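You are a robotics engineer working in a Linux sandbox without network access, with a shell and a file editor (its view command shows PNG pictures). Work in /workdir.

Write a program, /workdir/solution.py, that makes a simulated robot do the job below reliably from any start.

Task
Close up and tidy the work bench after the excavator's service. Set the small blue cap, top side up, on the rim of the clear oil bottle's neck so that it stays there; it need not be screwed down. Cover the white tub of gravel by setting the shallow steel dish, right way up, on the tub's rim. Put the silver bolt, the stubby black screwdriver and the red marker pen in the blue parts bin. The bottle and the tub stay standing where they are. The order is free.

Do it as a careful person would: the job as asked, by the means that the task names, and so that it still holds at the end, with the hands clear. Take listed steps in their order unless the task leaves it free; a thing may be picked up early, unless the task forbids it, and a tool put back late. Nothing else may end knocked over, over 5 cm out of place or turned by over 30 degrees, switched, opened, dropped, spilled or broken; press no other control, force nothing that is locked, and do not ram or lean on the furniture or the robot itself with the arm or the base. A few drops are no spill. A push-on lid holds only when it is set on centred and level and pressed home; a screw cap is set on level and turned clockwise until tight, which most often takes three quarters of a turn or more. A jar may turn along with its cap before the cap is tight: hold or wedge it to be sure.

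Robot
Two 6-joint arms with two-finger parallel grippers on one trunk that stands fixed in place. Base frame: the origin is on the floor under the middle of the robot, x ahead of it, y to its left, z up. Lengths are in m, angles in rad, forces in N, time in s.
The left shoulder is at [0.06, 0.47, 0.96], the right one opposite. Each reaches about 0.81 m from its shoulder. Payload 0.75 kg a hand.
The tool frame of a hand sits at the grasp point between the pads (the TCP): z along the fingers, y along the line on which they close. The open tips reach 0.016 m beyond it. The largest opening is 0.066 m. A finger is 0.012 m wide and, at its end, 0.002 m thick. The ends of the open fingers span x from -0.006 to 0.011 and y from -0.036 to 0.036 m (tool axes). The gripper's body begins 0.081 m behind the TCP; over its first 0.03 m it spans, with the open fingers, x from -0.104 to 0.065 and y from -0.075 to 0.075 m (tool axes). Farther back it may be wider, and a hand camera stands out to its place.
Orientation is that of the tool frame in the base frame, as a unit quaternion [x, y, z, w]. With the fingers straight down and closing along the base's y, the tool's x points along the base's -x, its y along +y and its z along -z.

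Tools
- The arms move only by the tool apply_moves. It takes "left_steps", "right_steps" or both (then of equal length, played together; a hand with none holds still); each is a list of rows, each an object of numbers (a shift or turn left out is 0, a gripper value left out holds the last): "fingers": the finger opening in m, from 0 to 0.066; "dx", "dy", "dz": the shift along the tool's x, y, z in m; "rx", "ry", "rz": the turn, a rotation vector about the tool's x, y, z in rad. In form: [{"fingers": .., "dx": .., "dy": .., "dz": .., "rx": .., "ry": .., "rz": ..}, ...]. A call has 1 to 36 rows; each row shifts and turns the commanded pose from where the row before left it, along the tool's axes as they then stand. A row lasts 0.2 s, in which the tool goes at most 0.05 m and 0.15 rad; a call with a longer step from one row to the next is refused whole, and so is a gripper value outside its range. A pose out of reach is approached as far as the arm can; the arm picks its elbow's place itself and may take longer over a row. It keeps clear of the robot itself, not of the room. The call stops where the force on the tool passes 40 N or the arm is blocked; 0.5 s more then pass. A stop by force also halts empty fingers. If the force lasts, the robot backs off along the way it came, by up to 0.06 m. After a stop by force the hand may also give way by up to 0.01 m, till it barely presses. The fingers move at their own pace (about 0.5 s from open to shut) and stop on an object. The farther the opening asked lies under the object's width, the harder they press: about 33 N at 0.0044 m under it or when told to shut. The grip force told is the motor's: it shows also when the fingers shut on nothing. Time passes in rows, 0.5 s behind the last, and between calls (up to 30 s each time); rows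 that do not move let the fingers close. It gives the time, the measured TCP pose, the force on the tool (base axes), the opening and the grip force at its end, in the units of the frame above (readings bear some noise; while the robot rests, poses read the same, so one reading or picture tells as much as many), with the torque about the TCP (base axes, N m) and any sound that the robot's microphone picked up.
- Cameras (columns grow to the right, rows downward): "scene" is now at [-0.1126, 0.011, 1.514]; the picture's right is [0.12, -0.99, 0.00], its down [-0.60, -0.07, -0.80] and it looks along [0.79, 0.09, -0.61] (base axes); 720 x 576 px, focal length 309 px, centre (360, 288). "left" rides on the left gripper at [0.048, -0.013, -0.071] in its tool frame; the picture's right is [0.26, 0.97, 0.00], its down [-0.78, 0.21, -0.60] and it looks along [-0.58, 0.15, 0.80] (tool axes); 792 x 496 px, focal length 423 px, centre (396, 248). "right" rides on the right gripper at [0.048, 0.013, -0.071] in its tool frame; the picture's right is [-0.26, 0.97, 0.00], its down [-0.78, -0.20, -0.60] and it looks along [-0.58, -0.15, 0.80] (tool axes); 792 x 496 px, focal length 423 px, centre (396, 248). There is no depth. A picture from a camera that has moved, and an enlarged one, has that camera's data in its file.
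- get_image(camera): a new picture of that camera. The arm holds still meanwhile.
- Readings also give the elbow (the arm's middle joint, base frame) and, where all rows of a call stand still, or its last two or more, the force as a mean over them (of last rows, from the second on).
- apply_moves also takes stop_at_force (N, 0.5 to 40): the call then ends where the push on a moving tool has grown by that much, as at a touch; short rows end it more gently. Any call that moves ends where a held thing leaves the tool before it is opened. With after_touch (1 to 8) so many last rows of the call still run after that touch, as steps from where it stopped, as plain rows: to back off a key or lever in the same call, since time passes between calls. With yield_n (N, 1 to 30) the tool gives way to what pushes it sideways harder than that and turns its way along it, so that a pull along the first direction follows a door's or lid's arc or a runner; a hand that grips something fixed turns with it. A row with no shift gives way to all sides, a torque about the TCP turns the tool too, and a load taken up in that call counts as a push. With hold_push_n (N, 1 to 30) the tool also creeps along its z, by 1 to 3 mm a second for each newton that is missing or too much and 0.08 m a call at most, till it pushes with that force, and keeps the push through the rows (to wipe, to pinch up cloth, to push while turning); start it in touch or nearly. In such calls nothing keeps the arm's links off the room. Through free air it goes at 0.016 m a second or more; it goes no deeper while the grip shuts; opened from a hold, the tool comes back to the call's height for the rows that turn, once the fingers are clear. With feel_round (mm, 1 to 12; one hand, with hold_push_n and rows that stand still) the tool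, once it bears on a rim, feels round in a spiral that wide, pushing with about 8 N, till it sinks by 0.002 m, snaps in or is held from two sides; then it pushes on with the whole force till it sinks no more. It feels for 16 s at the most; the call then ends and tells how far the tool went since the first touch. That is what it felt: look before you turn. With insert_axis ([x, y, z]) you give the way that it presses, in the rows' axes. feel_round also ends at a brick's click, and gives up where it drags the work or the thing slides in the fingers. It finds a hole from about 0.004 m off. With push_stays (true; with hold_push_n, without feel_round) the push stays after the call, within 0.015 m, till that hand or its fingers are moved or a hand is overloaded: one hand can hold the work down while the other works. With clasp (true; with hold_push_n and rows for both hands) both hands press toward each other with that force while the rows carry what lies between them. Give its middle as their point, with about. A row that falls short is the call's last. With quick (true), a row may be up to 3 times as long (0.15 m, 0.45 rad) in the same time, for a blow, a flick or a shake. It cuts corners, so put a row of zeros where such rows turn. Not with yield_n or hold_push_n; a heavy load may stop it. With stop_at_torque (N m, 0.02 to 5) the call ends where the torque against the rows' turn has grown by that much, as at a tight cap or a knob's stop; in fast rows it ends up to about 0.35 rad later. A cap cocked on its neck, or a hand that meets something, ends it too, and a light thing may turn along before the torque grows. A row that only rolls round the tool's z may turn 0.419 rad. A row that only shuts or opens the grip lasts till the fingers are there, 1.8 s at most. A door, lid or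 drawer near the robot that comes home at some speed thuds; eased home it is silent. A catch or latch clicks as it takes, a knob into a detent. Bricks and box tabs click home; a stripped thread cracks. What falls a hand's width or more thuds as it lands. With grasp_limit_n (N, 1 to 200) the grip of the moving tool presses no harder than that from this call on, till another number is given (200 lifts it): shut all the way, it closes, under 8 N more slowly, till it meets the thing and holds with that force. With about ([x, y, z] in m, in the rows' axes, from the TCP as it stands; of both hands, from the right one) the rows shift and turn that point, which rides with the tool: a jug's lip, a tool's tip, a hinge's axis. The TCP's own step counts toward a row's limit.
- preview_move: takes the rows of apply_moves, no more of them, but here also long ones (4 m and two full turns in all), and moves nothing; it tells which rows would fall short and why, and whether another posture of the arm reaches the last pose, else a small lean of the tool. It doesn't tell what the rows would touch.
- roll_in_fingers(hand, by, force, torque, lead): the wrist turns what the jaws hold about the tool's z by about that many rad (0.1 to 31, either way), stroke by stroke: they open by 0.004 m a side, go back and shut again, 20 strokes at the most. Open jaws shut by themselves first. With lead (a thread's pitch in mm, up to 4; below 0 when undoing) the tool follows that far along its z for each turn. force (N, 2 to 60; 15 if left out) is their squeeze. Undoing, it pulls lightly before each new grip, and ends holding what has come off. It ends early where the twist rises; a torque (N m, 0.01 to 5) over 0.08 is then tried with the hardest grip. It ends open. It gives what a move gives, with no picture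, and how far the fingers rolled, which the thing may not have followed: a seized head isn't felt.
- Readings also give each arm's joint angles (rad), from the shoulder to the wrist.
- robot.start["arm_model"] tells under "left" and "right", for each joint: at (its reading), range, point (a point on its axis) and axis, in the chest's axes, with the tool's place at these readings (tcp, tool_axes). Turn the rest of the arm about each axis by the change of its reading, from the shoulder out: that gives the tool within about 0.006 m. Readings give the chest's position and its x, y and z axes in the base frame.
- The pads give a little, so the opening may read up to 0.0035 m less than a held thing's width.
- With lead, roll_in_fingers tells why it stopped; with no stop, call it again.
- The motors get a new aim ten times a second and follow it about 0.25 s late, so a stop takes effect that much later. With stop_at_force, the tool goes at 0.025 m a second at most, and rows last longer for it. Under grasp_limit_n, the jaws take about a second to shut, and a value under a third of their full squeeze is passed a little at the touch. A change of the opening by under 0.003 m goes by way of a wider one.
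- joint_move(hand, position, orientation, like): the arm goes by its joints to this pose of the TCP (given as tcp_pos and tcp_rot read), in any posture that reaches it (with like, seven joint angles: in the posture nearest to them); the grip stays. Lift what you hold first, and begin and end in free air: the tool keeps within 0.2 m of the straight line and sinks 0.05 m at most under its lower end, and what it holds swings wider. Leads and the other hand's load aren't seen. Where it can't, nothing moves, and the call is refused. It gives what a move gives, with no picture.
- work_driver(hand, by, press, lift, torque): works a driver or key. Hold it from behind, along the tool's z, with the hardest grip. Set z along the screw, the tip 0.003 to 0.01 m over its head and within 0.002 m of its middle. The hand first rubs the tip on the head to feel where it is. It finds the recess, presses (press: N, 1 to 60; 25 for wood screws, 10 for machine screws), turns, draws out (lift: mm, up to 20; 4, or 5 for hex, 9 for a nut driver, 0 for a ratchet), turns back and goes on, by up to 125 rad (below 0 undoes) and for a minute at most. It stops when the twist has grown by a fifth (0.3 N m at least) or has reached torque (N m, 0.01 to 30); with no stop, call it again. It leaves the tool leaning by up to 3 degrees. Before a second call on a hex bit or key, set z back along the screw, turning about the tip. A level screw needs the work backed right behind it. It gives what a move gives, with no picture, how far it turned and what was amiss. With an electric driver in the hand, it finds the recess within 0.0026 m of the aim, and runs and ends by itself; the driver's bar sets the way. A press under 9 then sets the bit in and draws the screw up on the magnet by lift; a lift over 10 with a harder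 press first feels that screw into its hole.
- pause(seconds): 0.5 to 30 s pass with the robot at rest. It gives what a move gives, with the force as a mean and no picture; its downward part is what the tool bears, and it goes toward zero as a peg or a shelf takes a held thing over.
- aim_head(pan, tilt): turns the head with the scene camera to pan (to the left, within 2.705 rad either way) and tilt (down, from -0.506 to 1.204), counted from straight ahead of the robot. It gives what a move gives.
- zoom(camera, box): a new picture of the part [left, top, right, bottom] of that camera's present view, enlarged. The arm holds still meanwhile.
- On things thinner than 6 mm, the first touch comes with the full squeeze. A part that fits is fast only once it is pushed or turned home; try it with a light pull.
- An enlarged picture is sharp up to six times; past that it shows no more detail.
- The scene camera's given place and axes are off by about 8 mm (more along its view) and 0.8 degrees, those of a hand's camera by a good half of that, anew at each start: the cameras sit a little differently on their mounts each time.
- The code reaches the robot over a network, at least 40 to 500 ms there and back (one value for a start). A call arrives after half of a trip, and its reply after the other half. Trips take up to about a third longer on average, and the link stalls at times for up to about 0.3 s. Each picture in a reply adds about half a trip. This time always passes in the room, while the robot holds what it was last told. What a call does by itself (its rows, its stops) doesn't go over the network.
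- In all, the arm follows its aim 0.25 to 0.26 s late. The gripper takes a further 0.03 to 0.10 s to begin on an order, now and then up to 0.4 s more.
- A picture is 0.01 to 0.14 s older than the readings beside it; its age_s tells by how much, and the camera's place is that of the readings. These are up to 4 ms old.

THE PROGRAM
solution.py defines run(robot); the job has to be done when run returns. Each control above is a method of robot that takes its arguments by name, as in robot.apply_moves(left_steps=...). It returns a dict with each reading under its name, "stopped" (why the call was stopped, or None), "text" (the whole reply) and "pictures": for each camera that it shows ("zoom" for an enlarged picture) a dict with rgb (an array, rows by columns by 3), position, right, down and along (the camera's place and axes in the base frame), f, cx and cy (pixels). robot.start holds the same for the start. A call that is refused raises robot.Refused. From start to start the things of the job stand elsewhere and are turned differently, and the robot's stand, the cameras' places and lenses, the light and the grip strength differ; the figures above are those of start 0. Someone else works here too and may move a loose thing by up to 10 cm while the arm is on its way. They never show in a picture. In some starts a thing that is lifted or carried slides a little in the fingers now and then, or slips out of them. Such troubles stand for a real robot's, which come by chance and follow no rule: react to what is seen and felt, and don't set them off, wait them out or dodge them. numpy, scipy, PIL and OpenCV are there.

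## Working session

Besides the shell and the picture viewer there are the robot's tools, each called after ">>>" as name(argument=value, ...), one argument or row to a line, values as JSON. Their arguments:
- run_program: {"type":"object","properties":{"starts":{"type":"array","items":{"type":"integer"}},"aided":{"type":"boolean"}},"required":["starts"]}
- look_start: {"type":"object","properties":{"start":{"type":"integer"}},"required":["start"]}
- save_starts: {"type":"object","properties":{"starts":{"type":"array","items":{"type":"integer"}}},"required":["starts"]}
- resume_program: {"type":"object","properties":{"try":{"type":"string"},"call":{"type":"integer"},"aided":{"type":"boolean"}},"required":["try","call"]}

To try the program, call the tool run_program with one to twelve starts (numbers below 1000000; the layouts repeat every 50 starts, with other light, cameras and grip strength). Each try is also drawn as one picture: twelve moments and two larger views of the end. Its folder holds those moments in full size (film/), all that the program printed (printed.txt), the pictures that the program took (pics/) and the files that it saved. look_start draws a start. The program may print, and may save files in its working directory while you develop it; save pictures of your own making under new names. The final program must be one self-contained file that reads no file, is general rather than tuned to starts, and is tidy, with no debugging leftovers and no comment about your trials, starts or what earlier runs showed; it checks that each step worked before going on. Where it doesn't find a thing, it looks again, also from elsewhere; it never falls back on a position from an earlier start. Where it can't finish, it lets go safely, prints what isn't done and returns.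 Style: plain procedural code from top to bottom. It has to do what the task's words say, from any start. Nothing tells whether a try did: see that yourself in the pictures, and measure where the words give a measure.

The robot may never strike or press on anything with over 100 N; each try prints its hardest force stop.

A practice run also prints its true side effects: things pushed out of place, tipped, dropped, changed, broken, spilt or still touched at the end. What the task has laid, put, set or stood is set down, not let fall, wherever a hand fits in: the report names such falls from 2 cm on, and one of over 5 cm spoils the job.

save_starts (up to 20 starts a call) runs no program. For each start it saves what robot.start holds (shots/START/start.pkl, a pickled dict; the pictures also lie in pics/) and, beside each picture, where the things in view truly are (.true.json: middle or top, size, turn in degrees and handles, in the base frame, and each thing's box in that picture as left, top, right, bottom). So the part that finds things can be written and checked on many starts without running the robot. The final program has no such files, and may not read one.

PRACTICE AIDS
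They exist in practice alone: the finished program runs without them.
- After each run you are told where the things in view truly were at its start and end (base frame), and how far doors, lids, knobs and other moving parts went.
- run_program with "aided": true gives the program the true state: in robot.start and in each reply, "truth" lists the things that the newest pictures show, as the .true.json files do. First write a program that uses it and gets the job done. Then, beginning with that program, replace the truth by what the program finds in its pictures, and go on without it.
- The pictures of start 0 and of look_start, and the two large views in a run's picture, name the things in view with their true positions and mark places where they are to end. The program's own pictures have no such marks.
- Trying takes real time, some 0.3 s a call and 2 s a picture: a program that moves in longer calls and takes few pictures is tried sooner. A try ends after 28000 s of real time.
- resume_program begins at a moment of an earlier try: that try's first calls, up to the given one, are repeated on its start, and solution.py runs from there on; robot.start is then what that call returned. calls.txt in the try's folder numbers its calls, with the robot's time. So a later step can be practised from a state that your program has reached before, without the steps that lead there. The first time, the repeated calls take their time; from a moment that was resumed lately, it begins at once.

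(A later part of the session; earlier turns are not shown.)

```bash
cd /workdir/dev; cat parts/00_head.py parts/40_shapes.py parts/50_see.py
```

```text
"""Close up and tidy the work bench: cap on the bottle, dish on the tub, small things in the bin.

Poses are 4 x 4 matrices in the base frame; most helpers also take whole arrays of them.
"""
from itertools import product
from types import SimpleNamespace

import cv2
import numpy as np
from scipy import ndimage
from scipy.optimize import least_squares
from scipy.spatial import ConvexHull
from scipy.spatial.transform import Rotation

X, Y, Z = 0, 1, 2
HANDS = ("left", "right")
BENCH = 0.9
BENCH_SPAN = ((0.15, 0.85), (-0.75, 0.75))


class Setback(Exception):
    """A step did not go as planned; the text says how."""


# ---------------------------------------------------------------- shapes and clearances
# A thing's frame has z up. It lies in the middle of the underside, or for the three long things
# in the middle of the axis, with x along it.

CAP_RADIUS, CAP_HEIGHT, CAP_HOLLOW = 0.017, 0.016, 0.01
DISH_RADIUS, DISH_HEIGHT, DISH_FOOT, DISH_FLARE = 0.0747, 0.042, 0.01, 0.35
TUB_RADIUS, TUB_HEIGHT = 0.05825, 0.085
BOTTLE_HEIGHT = 0.188
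BIN_HALF, BIN_HEIGHT, BIN_FRONT, BIN_FLOOR = np.array([0.117, 0.075]), 0.125, 0.064, 0.005
# Upright prisms: middle along x, half length, half width, corner radius, top.
PRISMS = {"cap": [(0, CAP_RADIUS, CAP_RADIUS, CAP_RADIUS, CAP_HEIGHT)],
          "dish": [(0, DISH_RADIUS, DISH_RADIUS, DISH_RADIUS, DISH_HEIGHT)],
          "tub": [(0, TUB_RADIUS, TUB_RADIUS, TUB_RADIUS, TUB_HEIGHT)],
          "bottle": [(0, 0.034, 0.034, 0.034, 0.16), (0, 0.017, 0.017, 0.017, BOTTLE_HEIGHT)],
          "bin": [(0, *BIN_HALF, 0.003, BIN_HEIGHT)],
          "marker": [(0, 0.0675, 0.009, 0.003, 0.009)],
          "screwdriver": [(0.02, 0.0275, 0.004, 0.003, 0.003), (-0.0215, 0.0265, 0.018, 0.008, 0.017)],
          "bolt": [(0, 0.029, 0.007, 0.003, 0.008)]}
GOALS = {"marker": "bin", "screwdriver": "bin", "bolt": "bin", "dish": "tub", "cap": "bottle"}
SEAT_HEIGHT = {"tub": TUB_HEIGHT - DISH_FOOT, "bottle": BOTTLE_HEIGHT - CAP_HOLLOW}
# How far a cover may lie aside of its seat, above it and tilted.
SEAT_TOLERANCE = {"cap": (0.005, 0.006, 0.14), "dish": (0.009, 0.006, 0.09)}
ROUND = ("cap", "dish", "tub", "bottle")
# How the long things lie on a level surface.
RESTING = {"marker": shift(z=0.009),
           "screwdriver": shift(z=0.013) @ spin(Y, 0.11),
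           "bolt": shift(z=0.0073) @ spin(Y, 0.065)}
# A bolt that has fallen may also stand on its head.
ON_HEAD = shift(z=0.029) @ spin(Y, -np.pi / 2)


def ring(radius, height, count=24):
    return spin(Z, np.linspace(0, 2 * np.pi, count, endpoint=False))[:, :3, X] * radius + [0, 0, height]


def rod(*sections):
    """Points round an axis along x, from pairs of place and radius."""
    places, radii = np.transpose(sections)
    between = np.union1d(places, np.arange(places[0], places[-1] - 0.007, 0.014))
    return np.vstack([ring(np.interp(place, places, radii), place, 8)[:, ::-1] for place in between])


def block(low, high, step=0.02):
    axes = [np.linspace(a, b, int(np.ceil((b - a) / step - 0.4)) + 1) for a, b in zip(low, high)]
    return lattice(*axes).reshape(-1, 3)


HULLS = {"cap": np.vstack([ring(CAP_RADIUS, 0, 8), ring(CAP_RADIUS, CAP_HEIGHT, 8)]),
         "dish": np.vstack([ring(0.045, 0, 12), ring(0.065, DISH_FOOT), ring(DISH_RADIUS, DISH_HEIGHT)]),
         "tub": np.vstack([ring(0.05, 0), ring(TUB_RADIUS, TUB_HEIGHT)]),
         "bottle": np.vstack([ring(0.033, 0), ring(0.033, 0.13), ring(0.014, BOTTLE_HEIGHT)]),
         "bin": block((*-BIN_HALF, 0), (*BIN_HALF, BIN_HEIGHT), 0.1),
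         "marker": rod((-0.0675, 0.0085), (0.0675, 0.009)),
         "screwdriver": rod((-0.0475, 0.012), (-0.04, 0.017), (-0.02, 0.017), (0.004, 0.014), (0.0475, 0.003)),
         "bolt": rod((-0.029, 0.009), (-0.022, 0.009), (0.029, 0.005))}
BIN_WALLS = [block((x, y, 0), (x + 0.077, y, BIN_HEIGHT), 0.1)
             for x in (-0.116, -0.039, 0.039) for y in (-0.073, 0.073)]
BIN_WALLS += [block((x, -0.073, 0), (x, 0.073, top), 0.1) for x, top in ((-0.115, BIN_HEIGHT), (0.112, BIN_FRONT))]
PAD_MIDDLE, TIP = 0.0025, 0.016
FINGER = np.array([(x, y, z) for z in (TIP, 0.003, -0.012, -0.027, -0.042, -0.058)
                   for x in (np.interp(z, (-0.05, TIP), (-0.029, -0.004)), np.interp(z, (-0.05, TIP), (0.033, 0.009)))
                   for y in (0, np.interp(z, (-0.04, TIP), (0.027, 0.003)))])
FINGER_ROOT = np.array([(-0.015, 0.05, -0.05), (0.012, 0.05, -0.052)])
HAND_PARTS = [block((-0.03, -0.075, -0.1), (0.03, 0.075, -0.073)),
              block((0.043, -0.03, -0.095), (0.065, 0.03, -0.068)),
              block((-0.104, -0.024, -0.141), (-0.052, 0.024, -0.1)),
              block((-0.028, -0.028, -0.22), (0.028, 0.028, -0.125), 0.045)]
LINK = np.vstack([ring(0.04, height, 4) for height in np.linspace(0.06 - FOREARM, 0, 6)])


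def hand_points(gap):
    finger = FINGER + [0, gap / 2, 0]
    return np.vstack([finger, finger * [1, -1, 1], *HAND_PARTS])


def resting(name):
    return RESTING.get(name, np.eye(4))


def on_head(name, pose):
    return name == "bolt" and pose[2, X] > 0.95


def over_bin(world, poses):
    if "bin" not in world.things:
        return np.zeros(poses.shape[:-2], bool)
    local = carried(np.linalg.inv(world.things["bin"]), poses[..., None, :3, 3])[..., 0, :2]
    return np.all(np.abs(local) < BIN_HALF, -1)


def edge_distance(beside, above):
    return np.sqrt(np.maximum(beside, 0) ** 2 + np.maximum(above, 0) ** 2) + np.minimum(np.maximum(beside, above), 0)


def clearance(world, points, ignore, over):
    """The least distance of each row of points from the things; below zero inside one of them.

    The bin counts as solid, except for the rows that are over it: for those, all round it is wall."""
    points = np.moveaxis(points, -1, 0).astype(np.float32)
    low, high = points.min(1).T, points.max(1).T
    least = np.full(points.shape[1], 0.05)
    for name, pose in world.things.items():
        hull = carried(pose, HULLS[name])
        near = np.all((low < hull.max(0) + 0.05) & (high > hull.min(0) - 0.05), 1)
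        if name in ignore or not near.any():
            continue
        back = np.linalg.inv(pose).astype(np.float32)
        x, y, z = np.tensordot(back[:3, :3], points[..., near], 1) + back[:3, 3, None, None]
        for middle, half_length, half_width, radius, top in np.float32(PRISMS[name]):
            beside = edge_distance(np.abs(x - middle) - half_length + radius, np.abs(y) - half_width + radius) - radius
            if name == "bin":
                inward = np.minimum(half_length - 0.005 + x, half_width - 0.005 - np.abs(y))
                beside = np.where(over[:, None], inward - 0.02 * np.maximum(top - z, 0), beside)
                front = edge_distance(half_length - 0.012 - x, z - BIN_FRONT - 0.003)
                least = np.minimum(least, np.where(over, front.min(1), least))
            least = np.minimum(least, edge_distance(beside, z - top).min(1))
    return least


def strains(world, arm, tools, gap, load=None, load_poses=None, ignore=(), room=0.02):
    """How hard each tool pose is in several respects: 0 is at ease, 1 is the limit."""
    joints = joints_for(arm, tools)
    reach = length(wrist_offset(arm.hand, shift(*-arm.error[6:9]) @ tools))
    points = np.concatenate([carried(tools, hand_points(gap)), carried(arm_frames(arm.hand, joints)[1], LINK)], 1)
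    ignore, over = (load, *ignore), over_bin(world, tools)
    terms = [np.interp(reach, (0.54, 0.584, 0.593, 0.598, 1.6), (0, 1, 1.03, 1.3, 40)),
             1 - np.minimum(joints - JOINT_LOW, JOINT_HIGH - joints).min(-1) / 0.15,
             1 - (clearance(world, points, ignore, over) - 0.003) / room,
             1 - (points[:, 2 * len(FINGER):, Z].min(-1) - BENCH - 0.025) / 0.03]
    if load:
        terms.append(1 - clearance(world, carried(tools @ load_poses, HULLS[load]), ignore, over) / (0.6 * room))
    return np.maximum(np.stack(terms, -1), 0)


def cost_of(terms):
    return np.sum(np.minimum(terms, 1) ** 2 + 40 * np.maximum(terms - 1, 0), -1)


# ---------------------------------------------------------------- finding things in pictures
# A thing is known by its outline and by spots of colour, given here in millimetres. A guessed pose
# is scored by how well both fit a picture; parts that are hidden count neither for nor against it.

# The maps made of a picture: two of the edges, by twice their angle, and one for each colour.
EDGE_COS, EDGE_SIN, BLUE, OTHER, RED, AMBER, WHITE, DARK, GLINT, BLACK, PLAIN = range(11)
UNDECIDED = 0.3
PASS_MARK = {"bin": 0.27, "tub": 0.17, "dish": 0.25, "bottle": 0.15, "cap": 0.38,
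             "marker": 0.35, "screwdriver": 0.17, "bolt": 0.2}


def hoop(height, radius, faces=(90, -90), count=20):
    """A round edge: points, tangents and the normals of its two faces, tilted up by these degrees."""
    outward = ring(1, 0, count)
    normals = [outward * np.cos(tilt) + [0, 0, np.sin(tilt)] for tilt in np.radians(faces)]
    return np.stack([ring(radius / 1000, height / 1000, count), np.cross([0, 0, 1], outward), *normals], 1)


def crease(start, end, faces=((0, 0, 1), (0, 0, -1)), count=5):
    """A straight edge, in the same form as a hoop."""
    points = np.linspace(start, end, 2 * count + 1)[1::2] / 1000
    along = np.subtract(end, start) / length(np.subtract(end, start))
    return np.stack(np.broadcast_arrays(points, along, *np.array(faces)), 1)


def looks(grain, edges, flanks, spots, lying=False):
    """Flanks are (height, radius, height, radius, count). Spots are (colour, x, y, z, way toward the camera)."""
    sides = [(*point, (r1 - r0) / (h1 - h0)) for h0, r0, h1, r1, count in flanks
             for point in np.linspace((h0, r0), (h1, r1), count) / 1000]
    return SimpleNamespace(edges=np.vstack(edges).astype(np.float32), sides=np.float32(sides).reshape(-1, 3),
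                           colours=np.array(spots)[:, 0].astype(int), spots=np.float32(spots)[:, 1:] / 1000,
                           grain=grain / 1000, frame=spin(Y, np.pi / 2 * lying))


def bin_looks(a=115.5, b=72.5, a0=112.5, b0=70.5, top=125):
    down = (0, 0, -1)
    edges = [crease((-a, -b, top), (-a, b, top), count=9), crease((111, -60, 63.5), (111, 60, 63.5), count=9)]
    for side in (1, -1):
        edges += [crease((-a, side * b, top), (a, side * b, top), count=12),
                  crease((-a0, side * b0, 0), (a0, side * b0, 0), (down, (0, side, 0)), 8),
                  crease((side * a0, -b0, 0), (side * a0, b0, 0), (down, (side, 0, 0)))]
        edges += [crease((end * a0, side * b0, 0), (end * a, side * b, top), ((end, 0, 0), (0, side, 0)))
                  for end in (1, -1)]
    spots = [(BLUE, x, y, z, 0) for x in (-100, 0, 100) for y, z in ((-68, 110), (68, 110), (-60, 15), (60, 15))]
    return looks(8, edges, [], [(BLUE, 0, 0, 40, 0), (BLUE, -110, 0, 110, 0)] + spots)


TOP, BOTTOM, BAND = (0, 90), (0, -90), (0, 0)
LOOKS = {
    "bin": bin_looks(),
    "tub": looks(5, [hoop(85, 58.4, count=40), hoop(0, 49.7, BOTTOM, 24)], [(10, 51.3, 75, 57, 5)],
                 [(WHITE, 0, 0, *spot) for spot in ((70, 0), (25, 52), (55, 55), (80, -50))]),
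    "dish": looks(5, [hoop(41.5, 74.9, count=48), hoop(14, 62.3, (155, 155), 28), hoop(10.5, 63, (-20, -20), 32)], [],
                  [(WHITE, 0, 0, *spot) for spot in ((30, 0), (14, -40), (30, -68), (42, 50))]
                  + [(WHITE, *point, 0) for point in ring(55, 40, 4)]),
    "bottle": looks(3, [hoop(172.5, 17, TOP, 24), hoop(170.9, 17, BOTTOM, 24), hoop(188, 14, count=6),
                        hoop(5, 33, BOTTOM, 12)],
                    [(15, 32.7, 110, 32.7, 6), (140, 28, 160, 18, 2)],
                    [(AMBER, 0, 0, *spot) for spot in ((100, 0), (90, -15), (12, 32))]
                    + [(BLUE, 0, 0, 171, 16), (BLUE, 0, 0, 171, 15)]),
    "cap": looks(3, [hoop(15.7, 16.6, TOP, 28), hoop(0, 16.5, BOTTOM, 28)], [(4, 17.2, 12, 17.2, 2)],
                 [(BLUE, 0, 0, 16, 0), (BLUE, 0, 0, 6, 16)] + [(BLUE, *point, 0) for point in ring(11, 16, 4)]
                 + [(OTHER, *point, 0) for point in ring(32, 8, 4)]),
    "marker": looks(4, [hoop(-67.5, 7.8, BOTTOM, 10), hoop(-59.7, 8.5, BAND, 10), hoop(18.8, 8.7, BAND, 10),
                        hoop(67.7, 7, TOP, 10)], [(-56, 8.5, 14, 8.5, 9), (26, 8.8, 62, 9.2, 5)],
                    [(WHITE, 0, 0, place, 8.5) for place in (0, -25, -50, 12)]
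                    + [(RED, 0, 0, place, 8.5) for place in (-64, 26, 44, 60)], lying=True),
    "screwdriver": looks(3, [hoop(-43.2, 15, BAND, 14), hoop(3.1, 12.9, TOP, 14), hoop(32.4, 1.5, BAND, 4)],
                         [(-40, 17.6, -22, 17.5, 5), (-17, 16.5, -8, 14.2, 3), (9, 1.7, 30, 1.7, 4),
                          (36, 2.2, 43, 1.6, 2)],
                         [(DARK, 0, 0, place, 13) for place in (-4, -15, -26, -37)]
                         + [(GLINT, 0, 0, 19, 0), (GLINT, 0, 0, 28, 0), (BLACK, 0, 0, 39, 0)], lying=True),
    "bolt": looks(2.5, [hoop(-28.3, 8.4, BOTTOM, 12), hoop(-21.8, 8.4, TOP, 12), hoop(29.1, 4, TOP, 8)],
                  [(-16, 3.3, 25, 3.3, 9)],
                  [(GLINT, 0, 0, place, 0) for place in (0, -14, 12, 23)]
                  + [(PLAIN, 6, y, place, 0) for y, place in ((-17, 5), (17, 5), (0, 48), (0, -50))], lying=True)}
BOLT_ON_HEAD = looks(2.5, [hoop(-29, 9, BOTTOM, 12), hoop(-22.6, 8.4, TOP, 16), hoop(29, 4.5, TOP, 12)],
                     [(-10, 4.6, 22, 4.6, 4)],
                     [(GLINT, 0, 0, 29, 0), (GLINT, 0, 0, -22.6, 6.5), (BLACK, 0, 0, -27, 9.5)]
                     + [(PLAIN, *point, 0) for point in ring(16, 29, 3)], lying=True)


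def looks_in(name, pose):
    return BOLT_ON_HEAD if on_head(name, pose) else LOOKS[name]


def ramp(values, low, high):
    return np.clip((values - low) / (high - low), 0, 1)


def screen(world, view, name):
    """For each pixel, how far away the nearest arm part or other thing is."""
    solids = [carried(pose, solid) for other, pose in world.things.items() if other != name
              for solid in (BIN_WALLS if other == "bin" else [HULLS[other]])]
    for hand, (joints, gap) in view.postures.items():
        arm = world.arms[hand]
        tool = true_tool(arm, joints)
        finger = np.vstack([FINGER, FINGER_ROOT]) + [0, gap / 2, 0]
        solids += [carried(tool, finger), carried(tool, finger * [1, -1, 1])]
        if arm is not view.arm:
            solids += [carried(tool, part) for part in HAND_PARTS]
            solids += [carried(frame, LINK) for frame in arm_frames(hand, joints + arm.error[:6])[:2]]
    depth = np.full(view.rgb.shape[:2], 9, np.float32)
    for points in sorted(solids, key=lambda points: -length(points.mean(0) - view.pose[:3, 3])):
        ahead = points[(points - view.pose[:3, 3]) @ view.pose[:3, Z] > 0.004]
        if len(ahead) > 2:
            corners = np.clip(project(view, ahead), -9999, 9999).round().astype(np.int32)
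            cv2.fillConvexPoly(depth, cv2.convexHull(corners), float(length(points.mean(0) - view.pose[:3, 3])))
    return cv2.copyMakeBorder(cv2.erode(depth, np.ones((3, 3)))[1:-1, 1:-1], 1, 1, 1, 1, cv2.BORDER_CONSTANT, value=0)


def window(world, view, name, points, grain):
    """The part of a view round these points at about a grain to the pixel, with maps of edges and colours."""
    distance = length(points - view.pose[:3, 3])
    ahead = (points - view.pose[:3, 3]) @ view.pose[:3, Z] > 0.3 * distance
    if not ahead.any():
        return None
    scale = min(np.median(distance[ahead]) / (view.f * grain), 1.0)
    pixels = project(view, points[ahead])
    low, high = np.clip([pixels.min(0) - 9 / scale, pixels.max(0) + 9 / scale], 0, view.rgb.shape[1::-1]).astype(int)
    if np.min(high - low) * scale < 16:
        return None
    if view.bench is None:
        view.bench = bench_colour(view, view.arm.bench if view.arm else world.bench)
    part = SimpleNamespace(**vars(view))
    cut = view.rgb[low[1]:high[1], low[0]:high[0]]
    part.rgb = cv2.resize(cut, None, fx=scale, fy=scale, interpolation=cv2.INTER_AREA)
    part.f, part.centre = view.f * scale, (view.centre - low + 0.5) * scale - 0.5
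    part.depth = screen(world, part, name)
    colour = np.log(cv2.GaussianBlur(part.rgb.astype(np.float32), (0, 0), 0.6) + 8) - np.float32(view.bench)
    across, down = cv2.Sobel(colour, -1, 1, 0) / 8, cv2.Sobel(colour, -1, 0, 1) / 8
    xx, yy, xy = (cv2.transform(term, np.ones((1, 3)) / 3) for term in (across * across, down * down, across * down))
    energy = xx + yy
    norm = np.sqrt((energy + 1e-7) * (cv2.dilate(energy, np.ones((5, 5))) + 0.025 ** 2))
    red, green, blue = cv2.split(colour)
    light, warmth = (red + green + blue) / 3, red - blue
    relief = light - cv2.GaussianBlur(light, (0, 0), max(4, 0.003 / grain))
    neutral = 1 - ramp(np.abs(warmth - 0.05), 0.17, 0.3)
    part.maps = {EDGE_COS: (xx - yy) / norm,
                 EDGE_SIN: 2 * xy / norm,
                 BLUE: ramp(-warmth, 0.08, 0.3),
                 OTHER: 1 - ramp(-warmth, 0.08, 0.3),
                 RED: ramp(red - np.maximum(green, blue), 0.2, 0.45),
                 AMBER: ramp(warmth, 0.12, 0.25) * (1 - ramp(red - green, 0.3, 0.45)),
                 WHITE: neutral * np.maximum(ramp(warmth, 0, 0.08) * ramp(light, -0.45, -0.2), ramp(light, 0.15, 0.35)),
                 DARK: neutral * ramp(warmth, 0, 0.08) * ramp(-light, 0.05, 0.25),
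                 GLINT: neutral * ramp(relief, 0.03, 0.17),
                 BLACK: ramp(-relief, 0.08, 0.3),
                 PLAIN: 1 - ramp(np.sqrt(energy), 0.03, 0.08)}
    return part


def evidence(name, view, poses, edges=True):
    """How well each pose fits a window by colour and by outline (above 0 is in favour), and the share in sight."""
    model = looks_in(name, poses[0])
    local = (np.linalg.inv(view.pose) @ poses @ model.frame).astype(np.float32)
    eye = -np.einsum("nij,ni->nj", local[:, :3, :3], local[:, :3, 3])
    away = np.maximum(length(eye[:, :2]), 1e-3)[:, None, None]
    toward = eye[:, None] * np.float32([1, 1, 0]) / away

    def lookup(points):
        seen = carried(local, points)
        pixels = np.float32(view.centre) + np.float32(view.f) * seen[..., :2] / np.maximum(seen[..., 2:], 1e-3)
        return seen, pixels, sample(view.depth, pixels) > length(seen)

    _, pixels, visible = lookup(model.spots[:, :3] + toward * model.spots[:, 3:])
    fit = np.zeros(visible.shape)
    for colour in set(model.colours):
        fit[:, model.colours == colour] = sample(view.maps[colour], pixels[:, model.colours == colour])
    colour_score = np.mean((fit - 0.5) * visible, 1)
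    if not edges:
        return colour_score, visible.mean(1), None
    points, tangents = (np.broadcast_to(model.edges[:, k], (len(poses), len(model.edges), 3)) for k in (0, 1))
    facing = np.maximum(*(eye @ model.edges[:, k].T - np.sum(model.edges[:, 0] * model.edges[:, k], 1)
                          for k in (2, 3))) > 0
    height, radius, slope = model.sides.T[..., None]
    lean = np.clip((radius + slope * (eye[:, None, 2:] - height)) / away, -1, 1)
    upward = np.float32([0, 0, 1])
    for side in (1, -1):
        outward = lean * toward + side * np.sqrt(1 - lean ** 2) * np.cross(upward, toward)
        points = np.concatenate([points, outward * radius + upward * height], 1)
        tangents = np.concatenate([tangents, outward * slope + upward], 1)
        facing = np.concatenate([facing, np.abs(lean[..., 0]) < 1], 1)
    seen, pixels, visible = lookup(points)
    tangents = tangents @ np.swapaxes(local[:, :3, :3], 1, 2)
    u, v = (tangents[..., k] * seen[..., Z] - tangents[..., Z] * seen[..., k] for k in (X, Y))
    fit = sample(view.maps[EDGE_COS], pixels) * (v * v - u * u) - sample(view.maps[EDGE_SIN], pixels) * 2 * u * v
    fit /= u * u + v * v + 1e-12
    share = (visible & facing) / np.maximum(facing.sum(1, keepdims=True), 1)
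    return colour_score, share.sum(1), np.sum((np.maximum(fit, 0) - UNDECIDED) * share, 1)


def widened(points, margin):
    return (points[:, None] + margin * np.vstack([np.eye(3), -np.eye(3)[:2]])).reshape(-1, 3)


def windows(world, views, name, pose, margin, grain):
    points = widened(carried(pose, HULLS[name]), margin)
    return [part for part in (window(world, view, name, points, grain) for view in views) if part]


def score(name, parts, poses, colour_weight=0.5):
    total = np.zeros(len(poses))
    for part in parts:
        colour, _, outline = evidence(name, part, poses)
        total += outline + colour_weight * colour
    return total


def refine(world, name, views, pose, spread, grains=(0.003, 0.0015, 0.0008), pivot=np.eye(4)):
    """The best pose near this one; spread is how far it may be off, in the axes of the pivot."""
    spread = np.array(spread, float)
    step, width = np.zeros(6), spread.copy()
    back = np.linalg.inv(pivot)
    for grain in grains:
        parts = windows(world, views, name, pose @ pivot @ nudge(step) @ back, 0.005 + 3 * width[:3].max(), grain)
        for _ in range(3):
            steps = step + width * world.random.normal(size=(160, 6)) * (np.arange(160) > 0)[:, None]
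            fit = score(name, parts, pose @ pivot @ nudge(steps) @ back, colour_weight=0.1)
            fit -= 0.004 * np.sum((steps / (spread + 1e-9)) ** 2, 1)
            best = steps[np.argsort(-fit)[:12]]
            step, width = best[:4].mean(0), 0.7 * best.std(0) + 0.3 * width
    return pose @ pivot @ nudge(step) @ back


def merit(world, name, views, pose):
    """By how much a pose fits better than it has to, and how many whole views of the thing that rests on."""
    total = share = 0.0
    for part in windows(world, views, name, pose, 0.02, LOOKS[name].grain / 3):
        colour, seen, outline = evidence(name, part, pose[None])
        total, share = total + outline[0] + 0.5 * colour[0], share + seen[0]
    return total - PASS_MARK[name] * share, share


def level_spread(name, pose, spread):
    turns = name not in ROUND and not on_head(name, pose)
    return spread * np.array([1, 1, 0, 0, 0, turns / HULLS[name][:, X].max()])


def slide(world, name, views, pose, spread):
    """Refine the pose of a thing that lies or stands still: it can only shift sideways and turn."""
    grain, stance = LOOKS[name].grain, ON_HEAD if on_head(name, pose) else resting(name)
    grains = [max(spread, grain / 2), max(spread / 2, grain / 3), grain / 4]
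    return refine(world, name, views, pose, level_spread(name, pose, spread), grains, np.linalg.inv(stance))


def support(world, places):
    """The height of what a small thing would lie on at these places."""
    return BENCH + BIN_FLOOR * over_bin(world, shift(*places.T))


def laid_down(world, name, poses):
    """How a thing will lie once it is let go from each of these poses."""
    places = shift(*poses[:, :2, 3].T, support(world, poses[:, :3, 3]))
    return places @ spin(Z, np.arctan2(poses[:, 1, X], poses[:, 0, X])) @ resting(name)


def room_to_lie(world, name, poses):
    return clearance(world, carried(poses, HULLS[name]), (name, "bin"), None)


def distinct(poses, spacing, count):
    """The first few poses that differ from each other in place or heading."""
    kept = []
    while len(poses) and len(kept) < count:
        kept.append(poses[0])
        elsewhere = length(poses[:, :3, 3] - poses[0, :3, 3]) > spacing
        poses = poses[elsewhere | (poses[:, :3, X] @ poses[0, :3, X] < 0.8)]
    return np.array(kept)


def guesses(world, name, view, stance, around, reach):
    """The few poses in this stance and within reach of a point that fit this view best."""
    model, step, size = looks_in(name, stance), 1.3 * LOOKS[name].grain, HULLS[name].max(0)
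    places = lattice(*(np.arange(max(middle - reach, low), min(middle + reach, high), step)
                       for middle, (low, high) in zip(around, BENCH_SPAN)), BENCH).reshape(-1, 3)
    places = places[shows_bench(view, places)]
    coarse, fine = (window(world, view, name, widened(places[::11], size.max()), grain)
                    for grain in (model.grain, model.grain / 2))
    if coarse is None:
        return []
    if name in GOALS:
        places[:, Z] = support(world, places)
    keys = places + carried(stance @ model.frame, model.spots[:1, :3])
    pixels = project(coarse, keys)
    places = places[(sample(coarse.maps[model.colours[0]], pixels) > 0.3)
                    & (sample(coarse.depth, pixels) > length(keys - view.pose[:3, 3]))]
    if not len(places):
        return []
    turns = 1 if name in ROUND or on_head(name, stance) else int(4 * size[X] / model.grain)
    poses = shift(*places.T)[:, None] @ (spin(Z, np.arange(turns) * 2 * np.pi / turns) @ stance)
    poses = poses.reshape(-1, 4, 4)
    colours = [evidence(name, coarse, batch, False)[0] for batch in np.array_split(poses, len(poses) // 20000 + 1)]
    poses = poses[np.argsort(-np.concatenate(colours))[:8000]]
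    poses = distinct(poses[np.argsort(-score(name, [coarse], poses))], 2 * step, 100)
    jitter = world.random.normal(size=(60, 6)) * level_spread(name, stance, 0.6 * step)
    poses = (poses[:, None] @ (np.linalg.inv(stance) @ nudge(jitter) @ stance)).reshape(-1, 4, 4)
    return distinct(poses[np.argsort(-score(name, [fine], poses))], 4 * step, 3)
```

```bash
cd /workdir/dev; cat parts/55_track.py parts/80_job.py
```

```text
# ---------------------------------------------------------------- keeping track of the things
# world.things holds the last known poses; world.lost names the things that are no longer there.

# How far a held thing may have shifted and turned, as shares of the usual, and by how much better that has to fit.
SLIDES = {"dish": [(0.3, 0.3, 0.005), (1.0, 1.0, 0.02), (2.0, 2.0, 0.05)],
          "cap": [(0.3, 0.15, 0.02), (1.3, 0.15, 0.05), (1.3, 1.3, 0.2)]}


def in_bin(world, name):
    pose = world.things[name]
    held = any(arm.load == name for arm in world.arms.values())
    return name != "bin" and not held and pose[2, 3] < BENCH + BIN_HEIGHT and over_bin(world, pose)


def seat_of(world, base):
    return shift(*world.things[base][:3, 3]) @ shift(z=SEAT_HEIGHT[base])


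def bases_under(world, name):
    return [base for base in SEAT_HEIGHT if base in world.things
            and length(world.things[name][:3, 3] - seat_of(world, base)[:3, 3]) < 0.04]


def is_done(world, name):
    base = GOALS[name]
    if name in world.lost or base not in world.things:
        return False
    if base == "bin":
        return in_bin(world, name)
    pose = world.things[name]
    aside, above, tilt = SEAT_TOLERANCE[name]
    offset = pose[:3, 3] - seat_of(world, base)[:3, 3]
    return length(offset[:2]) < aside and abs(offset[Z]) < above and pose[2, Z] > np.cos(tilt)


def settle_on(world, name, pose):
    """Take a thing's new pose; what is in the bin goes with it."""
    if name == "bin" and name in world.things:
        for other in [other for other in GOALS if other in world.things and in_bin(world, other)]:
            world.things[other] = pose @ np.linalg.inv(world.things[name]) @ world.things[other]
    world.things[name] = pose
    world.lost.discard(name)


def best_guess(world, name, views, poses):
    """The best of these rough poses after refining them, and its merit."""
    marks = np.array([merit(world, name, views, pose) for pose in poses]).reshape(-1, 2)
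    ratings = marks[:, 0] / np.maximum(marks[:, 1], 0.5)
    poses = [slide(world, name, views, pose, LOOKS[name].grain)
             for pose, rating in zip(poses, ratings) if rating > ratings.max() - 0.2]
    return max(((pose, merit(world, name, views, pose)[0]) for pose in poses),
               key=lambda pair: pair[1], default=(np.eye(4), -np.inf))


def search(world, name, views, stance, least):
    """Look for a thing all over the bench, in one view after the other, and check it against all."""
    seats = [seat_of(world, base) for base in SEAT_HEIGHT if base == GOALS.get(name) and base in world.things]
    for view in views:
        pose, mark = best_guess(world, name, views, [*guesses(world, name, view, stance, (0.5, 0.0), 1.0), *seats])
        if mark > least:
            settle_on(world, name, pose)
            return


def best_of(world, name, views, options):
    """Of pairs of a pose and a handicap, the pose that fits best after its handicap."""
    return max(options, key=lambda option: merit(world, name, views, option[0])[0] - option[1])[0]


def track(world, name, views, closely):
    """Check that a thing is still in its place, or else follow it to a place near by."""
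    pose = world.things[name]
    mark, share = merit(world, name, views, pose)
    if not closely and (share < 0.45 or mark > 0.1 * share or in_bin(world, name)):
        return
    if share > 0.2:
        options = [(pose, 0), (slide(world, name, views, pose, 0.001), 0.015),
                   (slide(world, name, views, pose, 0.7 * LOOKS[name].grain), 0.08)]
        if name in GOALS and bases_under(world, name):
            spread = [0.003, 0.003, 0.004, 0.1, 0.1, 0]
            options += [(refine(world, name, views, shift(z=lift) @ pose, spread), 0.08) for lift in (0, 0.007)]
        pose = best_of(world, name, views, options)
        mark, share = merit(world, name, views, pose)
    stowed = name in GOALS and GOALS[name] == "bin" and is_done(world, name)
    nearby = [guess for view in views for guess in guesses(world, name, view, resting(name), pose[:2, 3], 0.125)]
    other, other_mark = best_guess(world, name, views, nearby)
    if other_mark > max(mark + 0.15, 0.25 if stowed and not over_bin(world, other) else 0.08):
        settle_on(world, name, other)
    elif mark > (0.08 if name in world.lost else -0.15 * share):
        settle_on(world, name, pose)
    elif mark < -0.1 - 0.8 * PASS_MARK[name] * share and not stowed:
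        world.lost.add(name)


def track_load(world, arm, views):
    """Measure how the held thing lies in the fingers; it may have shifted or swung."""
    name, tool = arm.load, tool_now(arm)
    pivot = np.linalg.inv(arm.load_pose) @ shift(x=PAD_MIDDLE, z=0.008)
    pose = tool @ arm.load_pose
    spread = np.r_[0.003, 0.001, 0.002, (0.05, 0.08, 0.05) if name == "dish" else (0.015, 0.08, 0.02)]
    options = [(refine(world, name, views, pose, spread * np.repeat([shifted, turned], 3), pivot=pivot), handicap)
               for shifted, turned, handicap in SLIDES.get(name, [(0.3, 0.3, 0.02), (1.3, 1.3, 0.09)])]
    options.append((pose, 0))
    if name == "marker" and merit(world, name, views, best_of(world, name, views, options))[0] < -0.05:
        slides, swings = lattice(np.linspace(-0.012, 0.012, 7), np.linspace(-2.5, 2.5, 61)).reshape(-1, 2).T
        swung = pose @ pivot @ spin(Y, swings) @ np.linalg.inv(pivot) @ shift(x=slides)
        best = swung[score(name, windows(world, views, name, pose, 0.12, 0.003), swung).argmax()]
        pivot = np.linalg.inv(best) @ tool @ shift(x=PAD_MIDDLE, z=0.008)
        options.append((refine(world, name, views, best, spread, pivot=pivot), 0.25))
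    world.things[name] = best_of(world, name, views, options)
    arm.load_pose = np.linalg.inv(tool) @ world.things[name]


def look(world, arm, name):
    """Picture a thing from the hand and from the head, and bring all that is in sight up to date."""
    hand = hand_view(world, arm)
    register(world, hand, 8)
    if arm.load:
        world.things[arm.load] = tool_now(arm) @ arm.load_pose
    points = np.vstack([widened(carried(world.things[name], HULLS[name]), 0.11),
                        widened(tool_now(arm)[None, :3, 3], 0.06)])
    views = [scene_close_up(world, points), hand]
    if arm.load:
        track_load(world, arm, views)
    for other in LOOKS:
        if other in world.things and other != arm.load and (other == name or other not in world.lost):
            track(world, other, views, other == name)
    if name in world.lost:
        raise Setback(f"the {name} is not where it was expected")
    if name == "bottle" and bases_under(world, "cap") and merit(world, name, [hand], world.things[name])[1] > 0.33:
        # With cap and neck in one picture, the errors of the camera's place drop out.
        world.things[name] = refine(world, name, [hand], world.things[name], [0.001] * 3 + [0] * 3,
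                                    (0.0008, 0.0005, 0.0003))


# ---------------------------------------------------------------- the job

# For each kind of site: how high over its end pose a thing is checked and let go, and how exactly.
HEIGHTS = {"bin": (0.004, 0.0, 0.003), "bench": (0.012, 0.0, 0.002), "tub": (0.018, 0.001, 0.002),
           "bottle": (CAP_HOLLOW + 0.012, CAP_HOLLOW, 0.0007)}


def approach(world, arm, name, aim, ignore):
    """Go to the tool pose that aim gives, stopping on the way to look at a thing and to aim anew."""
    halt = BIN_HEIGHT if name == "bin" else 0.08
    for _ in range(10):
        goal = aim()
        if apart(tool_now(arm), goal) < 0.009:
            return
        path = route(world, arm, goal, ignore)
        left = length(true_tool(arm, path)[:, :3, 3] - goal[:3, 3])
        if left.max() > halt + 0.04:
            follow(world, arm, path[:np.flatnonzero(left > halt)[-1] + 1], 0.16)
        else:
            follow(world, arm, path, 0.07)
            settle(world, arm, goal, 0.004)
        look(world, arm, name)
    raise Setback(f"the {arm.hand} hand does not get to the {name}")


def holds(plan):
    return max(plan.grip.width - 0.007, 0.002) < plan.arm.gap < plan.grip.width + 0.006


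def check_grip(plan):
    if not holds(plan):
        raise Setback(f"the {plan.name} is not in the fingers")


def take_hold(world, plan):
    arm, name = plan.arm, plan.name
    under = bases_under(world, name)

    def aim():
        tool = world.things[name] @ plan.tool
        if visit_strains(world, arm, name, plan.grip, tool[None], ignore=under).max() > plan.limit:
            raise Setback(f"the {name} has to be gripped in another way")
        return tool

    set_fingers(world, arm, open_gap(plan.grip))
    approach(world, arm, name, lambda: backed_off(aim()), [name, *under])
    settle(world, arm, backed_off(aim()), 0.003)
    move_straight(world, arm, backed_off(aim(), 0.003))
    look(world, arm, name)
    if apart(tool_now(arm), aim()) > 0.012:
        raise Setback(f"the {name} is not between the fingers")
    settle(world, arm, aim(), 0.0012 if name in ("bolt", "cap") else 0.002)
    set_fingers(world, arm, 0.0)


def pick_up(world, plan):
    arm, name = plan.arm, plan.name
    take_hold(world, plan)
    check_grip(plan)
    arm.load, arm.load_pose = name, np.linalg.inv(tool_now(arm)) @ world.things[name] @ plan.tool @ plan.held
    move_straight(world, arm, shift(z=0.025) @ tool_now(arm))
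    check_grip(plan)


def let_go(world, plan):
    """Open the fingers and take the hand away."""
    arm, name = plan.arm, plan.name
    if arm.load:
        world.things[name] = tool_now(arm) @ arm.load_pose
        bases, flat = bases_under(world, name), laid_down(world, name, world.things[name][None])
        if bases:
            world.things[name] = seat_of(world, bases[0])
        elif room_to_lie(world, name, flat) > -0.002:
            world.things[name] = flat[0]
        if not holds(plan):
            world.lost.add(name)
    set_fingers(world, arm, open_gap(plan.grip))
    arm.load = None
    if lowest_point(arm, tool_now(arm)) < BENCH + 0.21:
        move_straight(world, arm, backed_off(tool_now(arm)))


def line_up(world, arm, tool):
    """Bring the tool exactly over a pose, or a little under it. A picture's data tell its place most finely."""
    for moves in range(12):
        move_straight(world, arm, tool)
        hand_view(world, arm)
        miss = (tool_now(arm) - tool)[:3, 3]
        if length(miss[:2]) < 0.0006 + 0.0001 * moves and -0.005 < miss[Z] < 0.002:
            return
    raise Setback(f"the {arm.hand} hand does not come to rest over its aim")


def set_down(world, plan):
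    arm, name = plan.arm, plan.name
    hover, release, within = HEIGHTS[plan.site]

    def aim(height):
        check_grip(plan)
        return shift(z=height) @ adapt_ending(world, plan) @ np.linalg.inv(arm.load_pose)

    watched = name if plan.site == "bench" else plan.site
    look(world, arm, watched)
    approach(world, arm, watched, lambda: aim(hover), [plan.site] * (plan.site in SEAT_HEIGHT))
    if plan.site == "bottle":
        settle(world, arm, aim(release + 0.003), 0.0015)
        look(world, arm, watched)
        line_up(world, arm, aim(release))
    else:
        settle(world, arm, aim(release), within)
    check_grip(plan)
    let_go(world, plan)
    rise(world, arm, 0.025, [name])
    look(world, arm, name)
    if plan.site != "bench" and not is_done(world, name):
        raise Setback(f"the {name} did not stay where it was put")


def draw_bin(world, plan):
    """Pull the bin along the bench by its rim."""
    arm = plan.arm
    take_hold(world, plan)
    world.bin_drawn = True
    move_straight(world, arm, plan.draw @ tool_now(arm), 0.03)
    settle_on(world, "bin", plan.draw @ world.things["bin"])
    let_go(world, plan)
    rise(world, arm, 0.04, ["bin"])
    look(world, arm, "bin")


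def lower_and_let_go(world, plan):
    """The last resort: set the load down on whatever is under it."""
    arm = plan.arm
    lowest = carried(tool_now(arm) @ arm.load_pose, HULLS[plan.name])[:, Z].min()
    drop = min(lowest, lowest_point(arm, tool_now(arm))) - support(world, tool_now(arm)[None, :3, 3])[0]
    attempt(move_straight, world, arm, shift(z=-drop) @ tool_now(arm), 0.03)
    let_go(world, plan)


def attempt(step, *arguments):
    """Take a step; say whether it went through."""
    try:
        step(*arguments)
    except Setback as setback:
        print(f"Setback: {setback}.")
        return False
    return True


def carry_out(world, plan):
    """Move one thing. Whatever happens, the hand ends empty."""
    arm = plan.arm
    for other in world.arms.values():
        if other is not arm:
            park(world, other)
    done = attempt(draw_bin if plan.name == "bin" else pick_up, world, plan)
    for site in (plan.site, plan.site, "bench", "bench"):
        if arm.load and holds(plan) and site not in world.lost:
            if site != plan.site:
                world.failures.append((plan.name, arm.hand))
            plan.site = site
            if not done:
                attempt(rise, world, arm, 0.02)
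            done = attempt(set_down, world, plan)
    if arm.load and holds(plan):
        lower_and_let_go(world, plan)
    elif not done:
        let_go(world, plan)


def take_stock(world):
    """With the arms out of the way, check on every thing and search for those that are in doubt."""
    for arm in world.arms.values():
        park(world, arm)
        set_fingers(world, arm, FULL_GAP)
    views = [bench_view(world)]
    for name in LOOKS:
        if name not in world.lost:
            track(world, name, views, False)
    doubted = [name for name in LOOKS if name in world.lost or merit(world, name, views, world.things[name])[0] < -0.15]
    doubted = doubted or [name for name in GOALS if not is_done(world, name)]
    for postures in (SURVEY[1::2], SURVEY[::2]):
        if doubted:
            views = tour(world, postures) + views[1:]
        for name in doubted:
            if name in world.things:
                track(world, name, views, True)
            if name in world.lost or merit(world, name, views, world.things[name])[0] < 0.25:
                search(world, name, views, resting(name), 0.15 if name in world.lost else 0.4)
        if "bolt" in world.lost:
            search(world, "bolt", views, ON_HEAD, 0.3)
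        doubted = [name for name in doubted if name in world.lost]
    for name, view in product(doubted, views):
        if name in world.lost:
            search(world, name, [view], resting(name), 0.12)


def next_plan(world, tries):
    for limit, (name, base) in product((1.03, 1.3), GOALS.items()):
        if tries[name] < 8 and not is_done(world, name) and not {name, base} & world.lost:
            plan = plan_move(world, name, limit)
            if not plan and base == "bin" and not world.bin_drawn and tries[base] < 3:
                plan = plan_draw(world, name, limit)
            if plan:
                tries[plan.name] += 1
                return plan
    return None


def tidy_bench(world):
    views = survey(world)
    for name in LOOKS:
        search(world, name, views, resting(name), 0.15)
    if not world.things:
        raise Setback("none of the things is to be seen")
    world.free_area = ConvexHull(np.vstack([carried(pose, HULLS[name])[:, :2] for name, pose in world.things.items()]))
    tries, sought, checked = dict.fromkeys(LOOKS, 0), set(), False
    while True:
        plan = None if world.lost - sought else next_plan(world, tries)
        if plan:
            attempt(carry_out, world, plan)
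            checked = False
        elif checked:
            return
        else:
            attempt(take_stock, world)
            sought, checked = set(world.lost), True


def run(robot):
    world = SimpleNamespace(robot=robot, arms={hand: new_arm(hand, robot.start) for hand in HANDS},
                            scene_given=None, scene_error=np.zeros(6), things={}, lost=set(LOOKS), second_legs={},
                            failures=[], bin_drawn=False, random=np.random.default_rng(0))
    attempt(tidy_bench, world)
    for name, base in GOALS.items():
        if not is_done(world, name):
            print(f"Not done: the {name} is not {'in' if base == 'bin' else 'on'} the {base}.")
```

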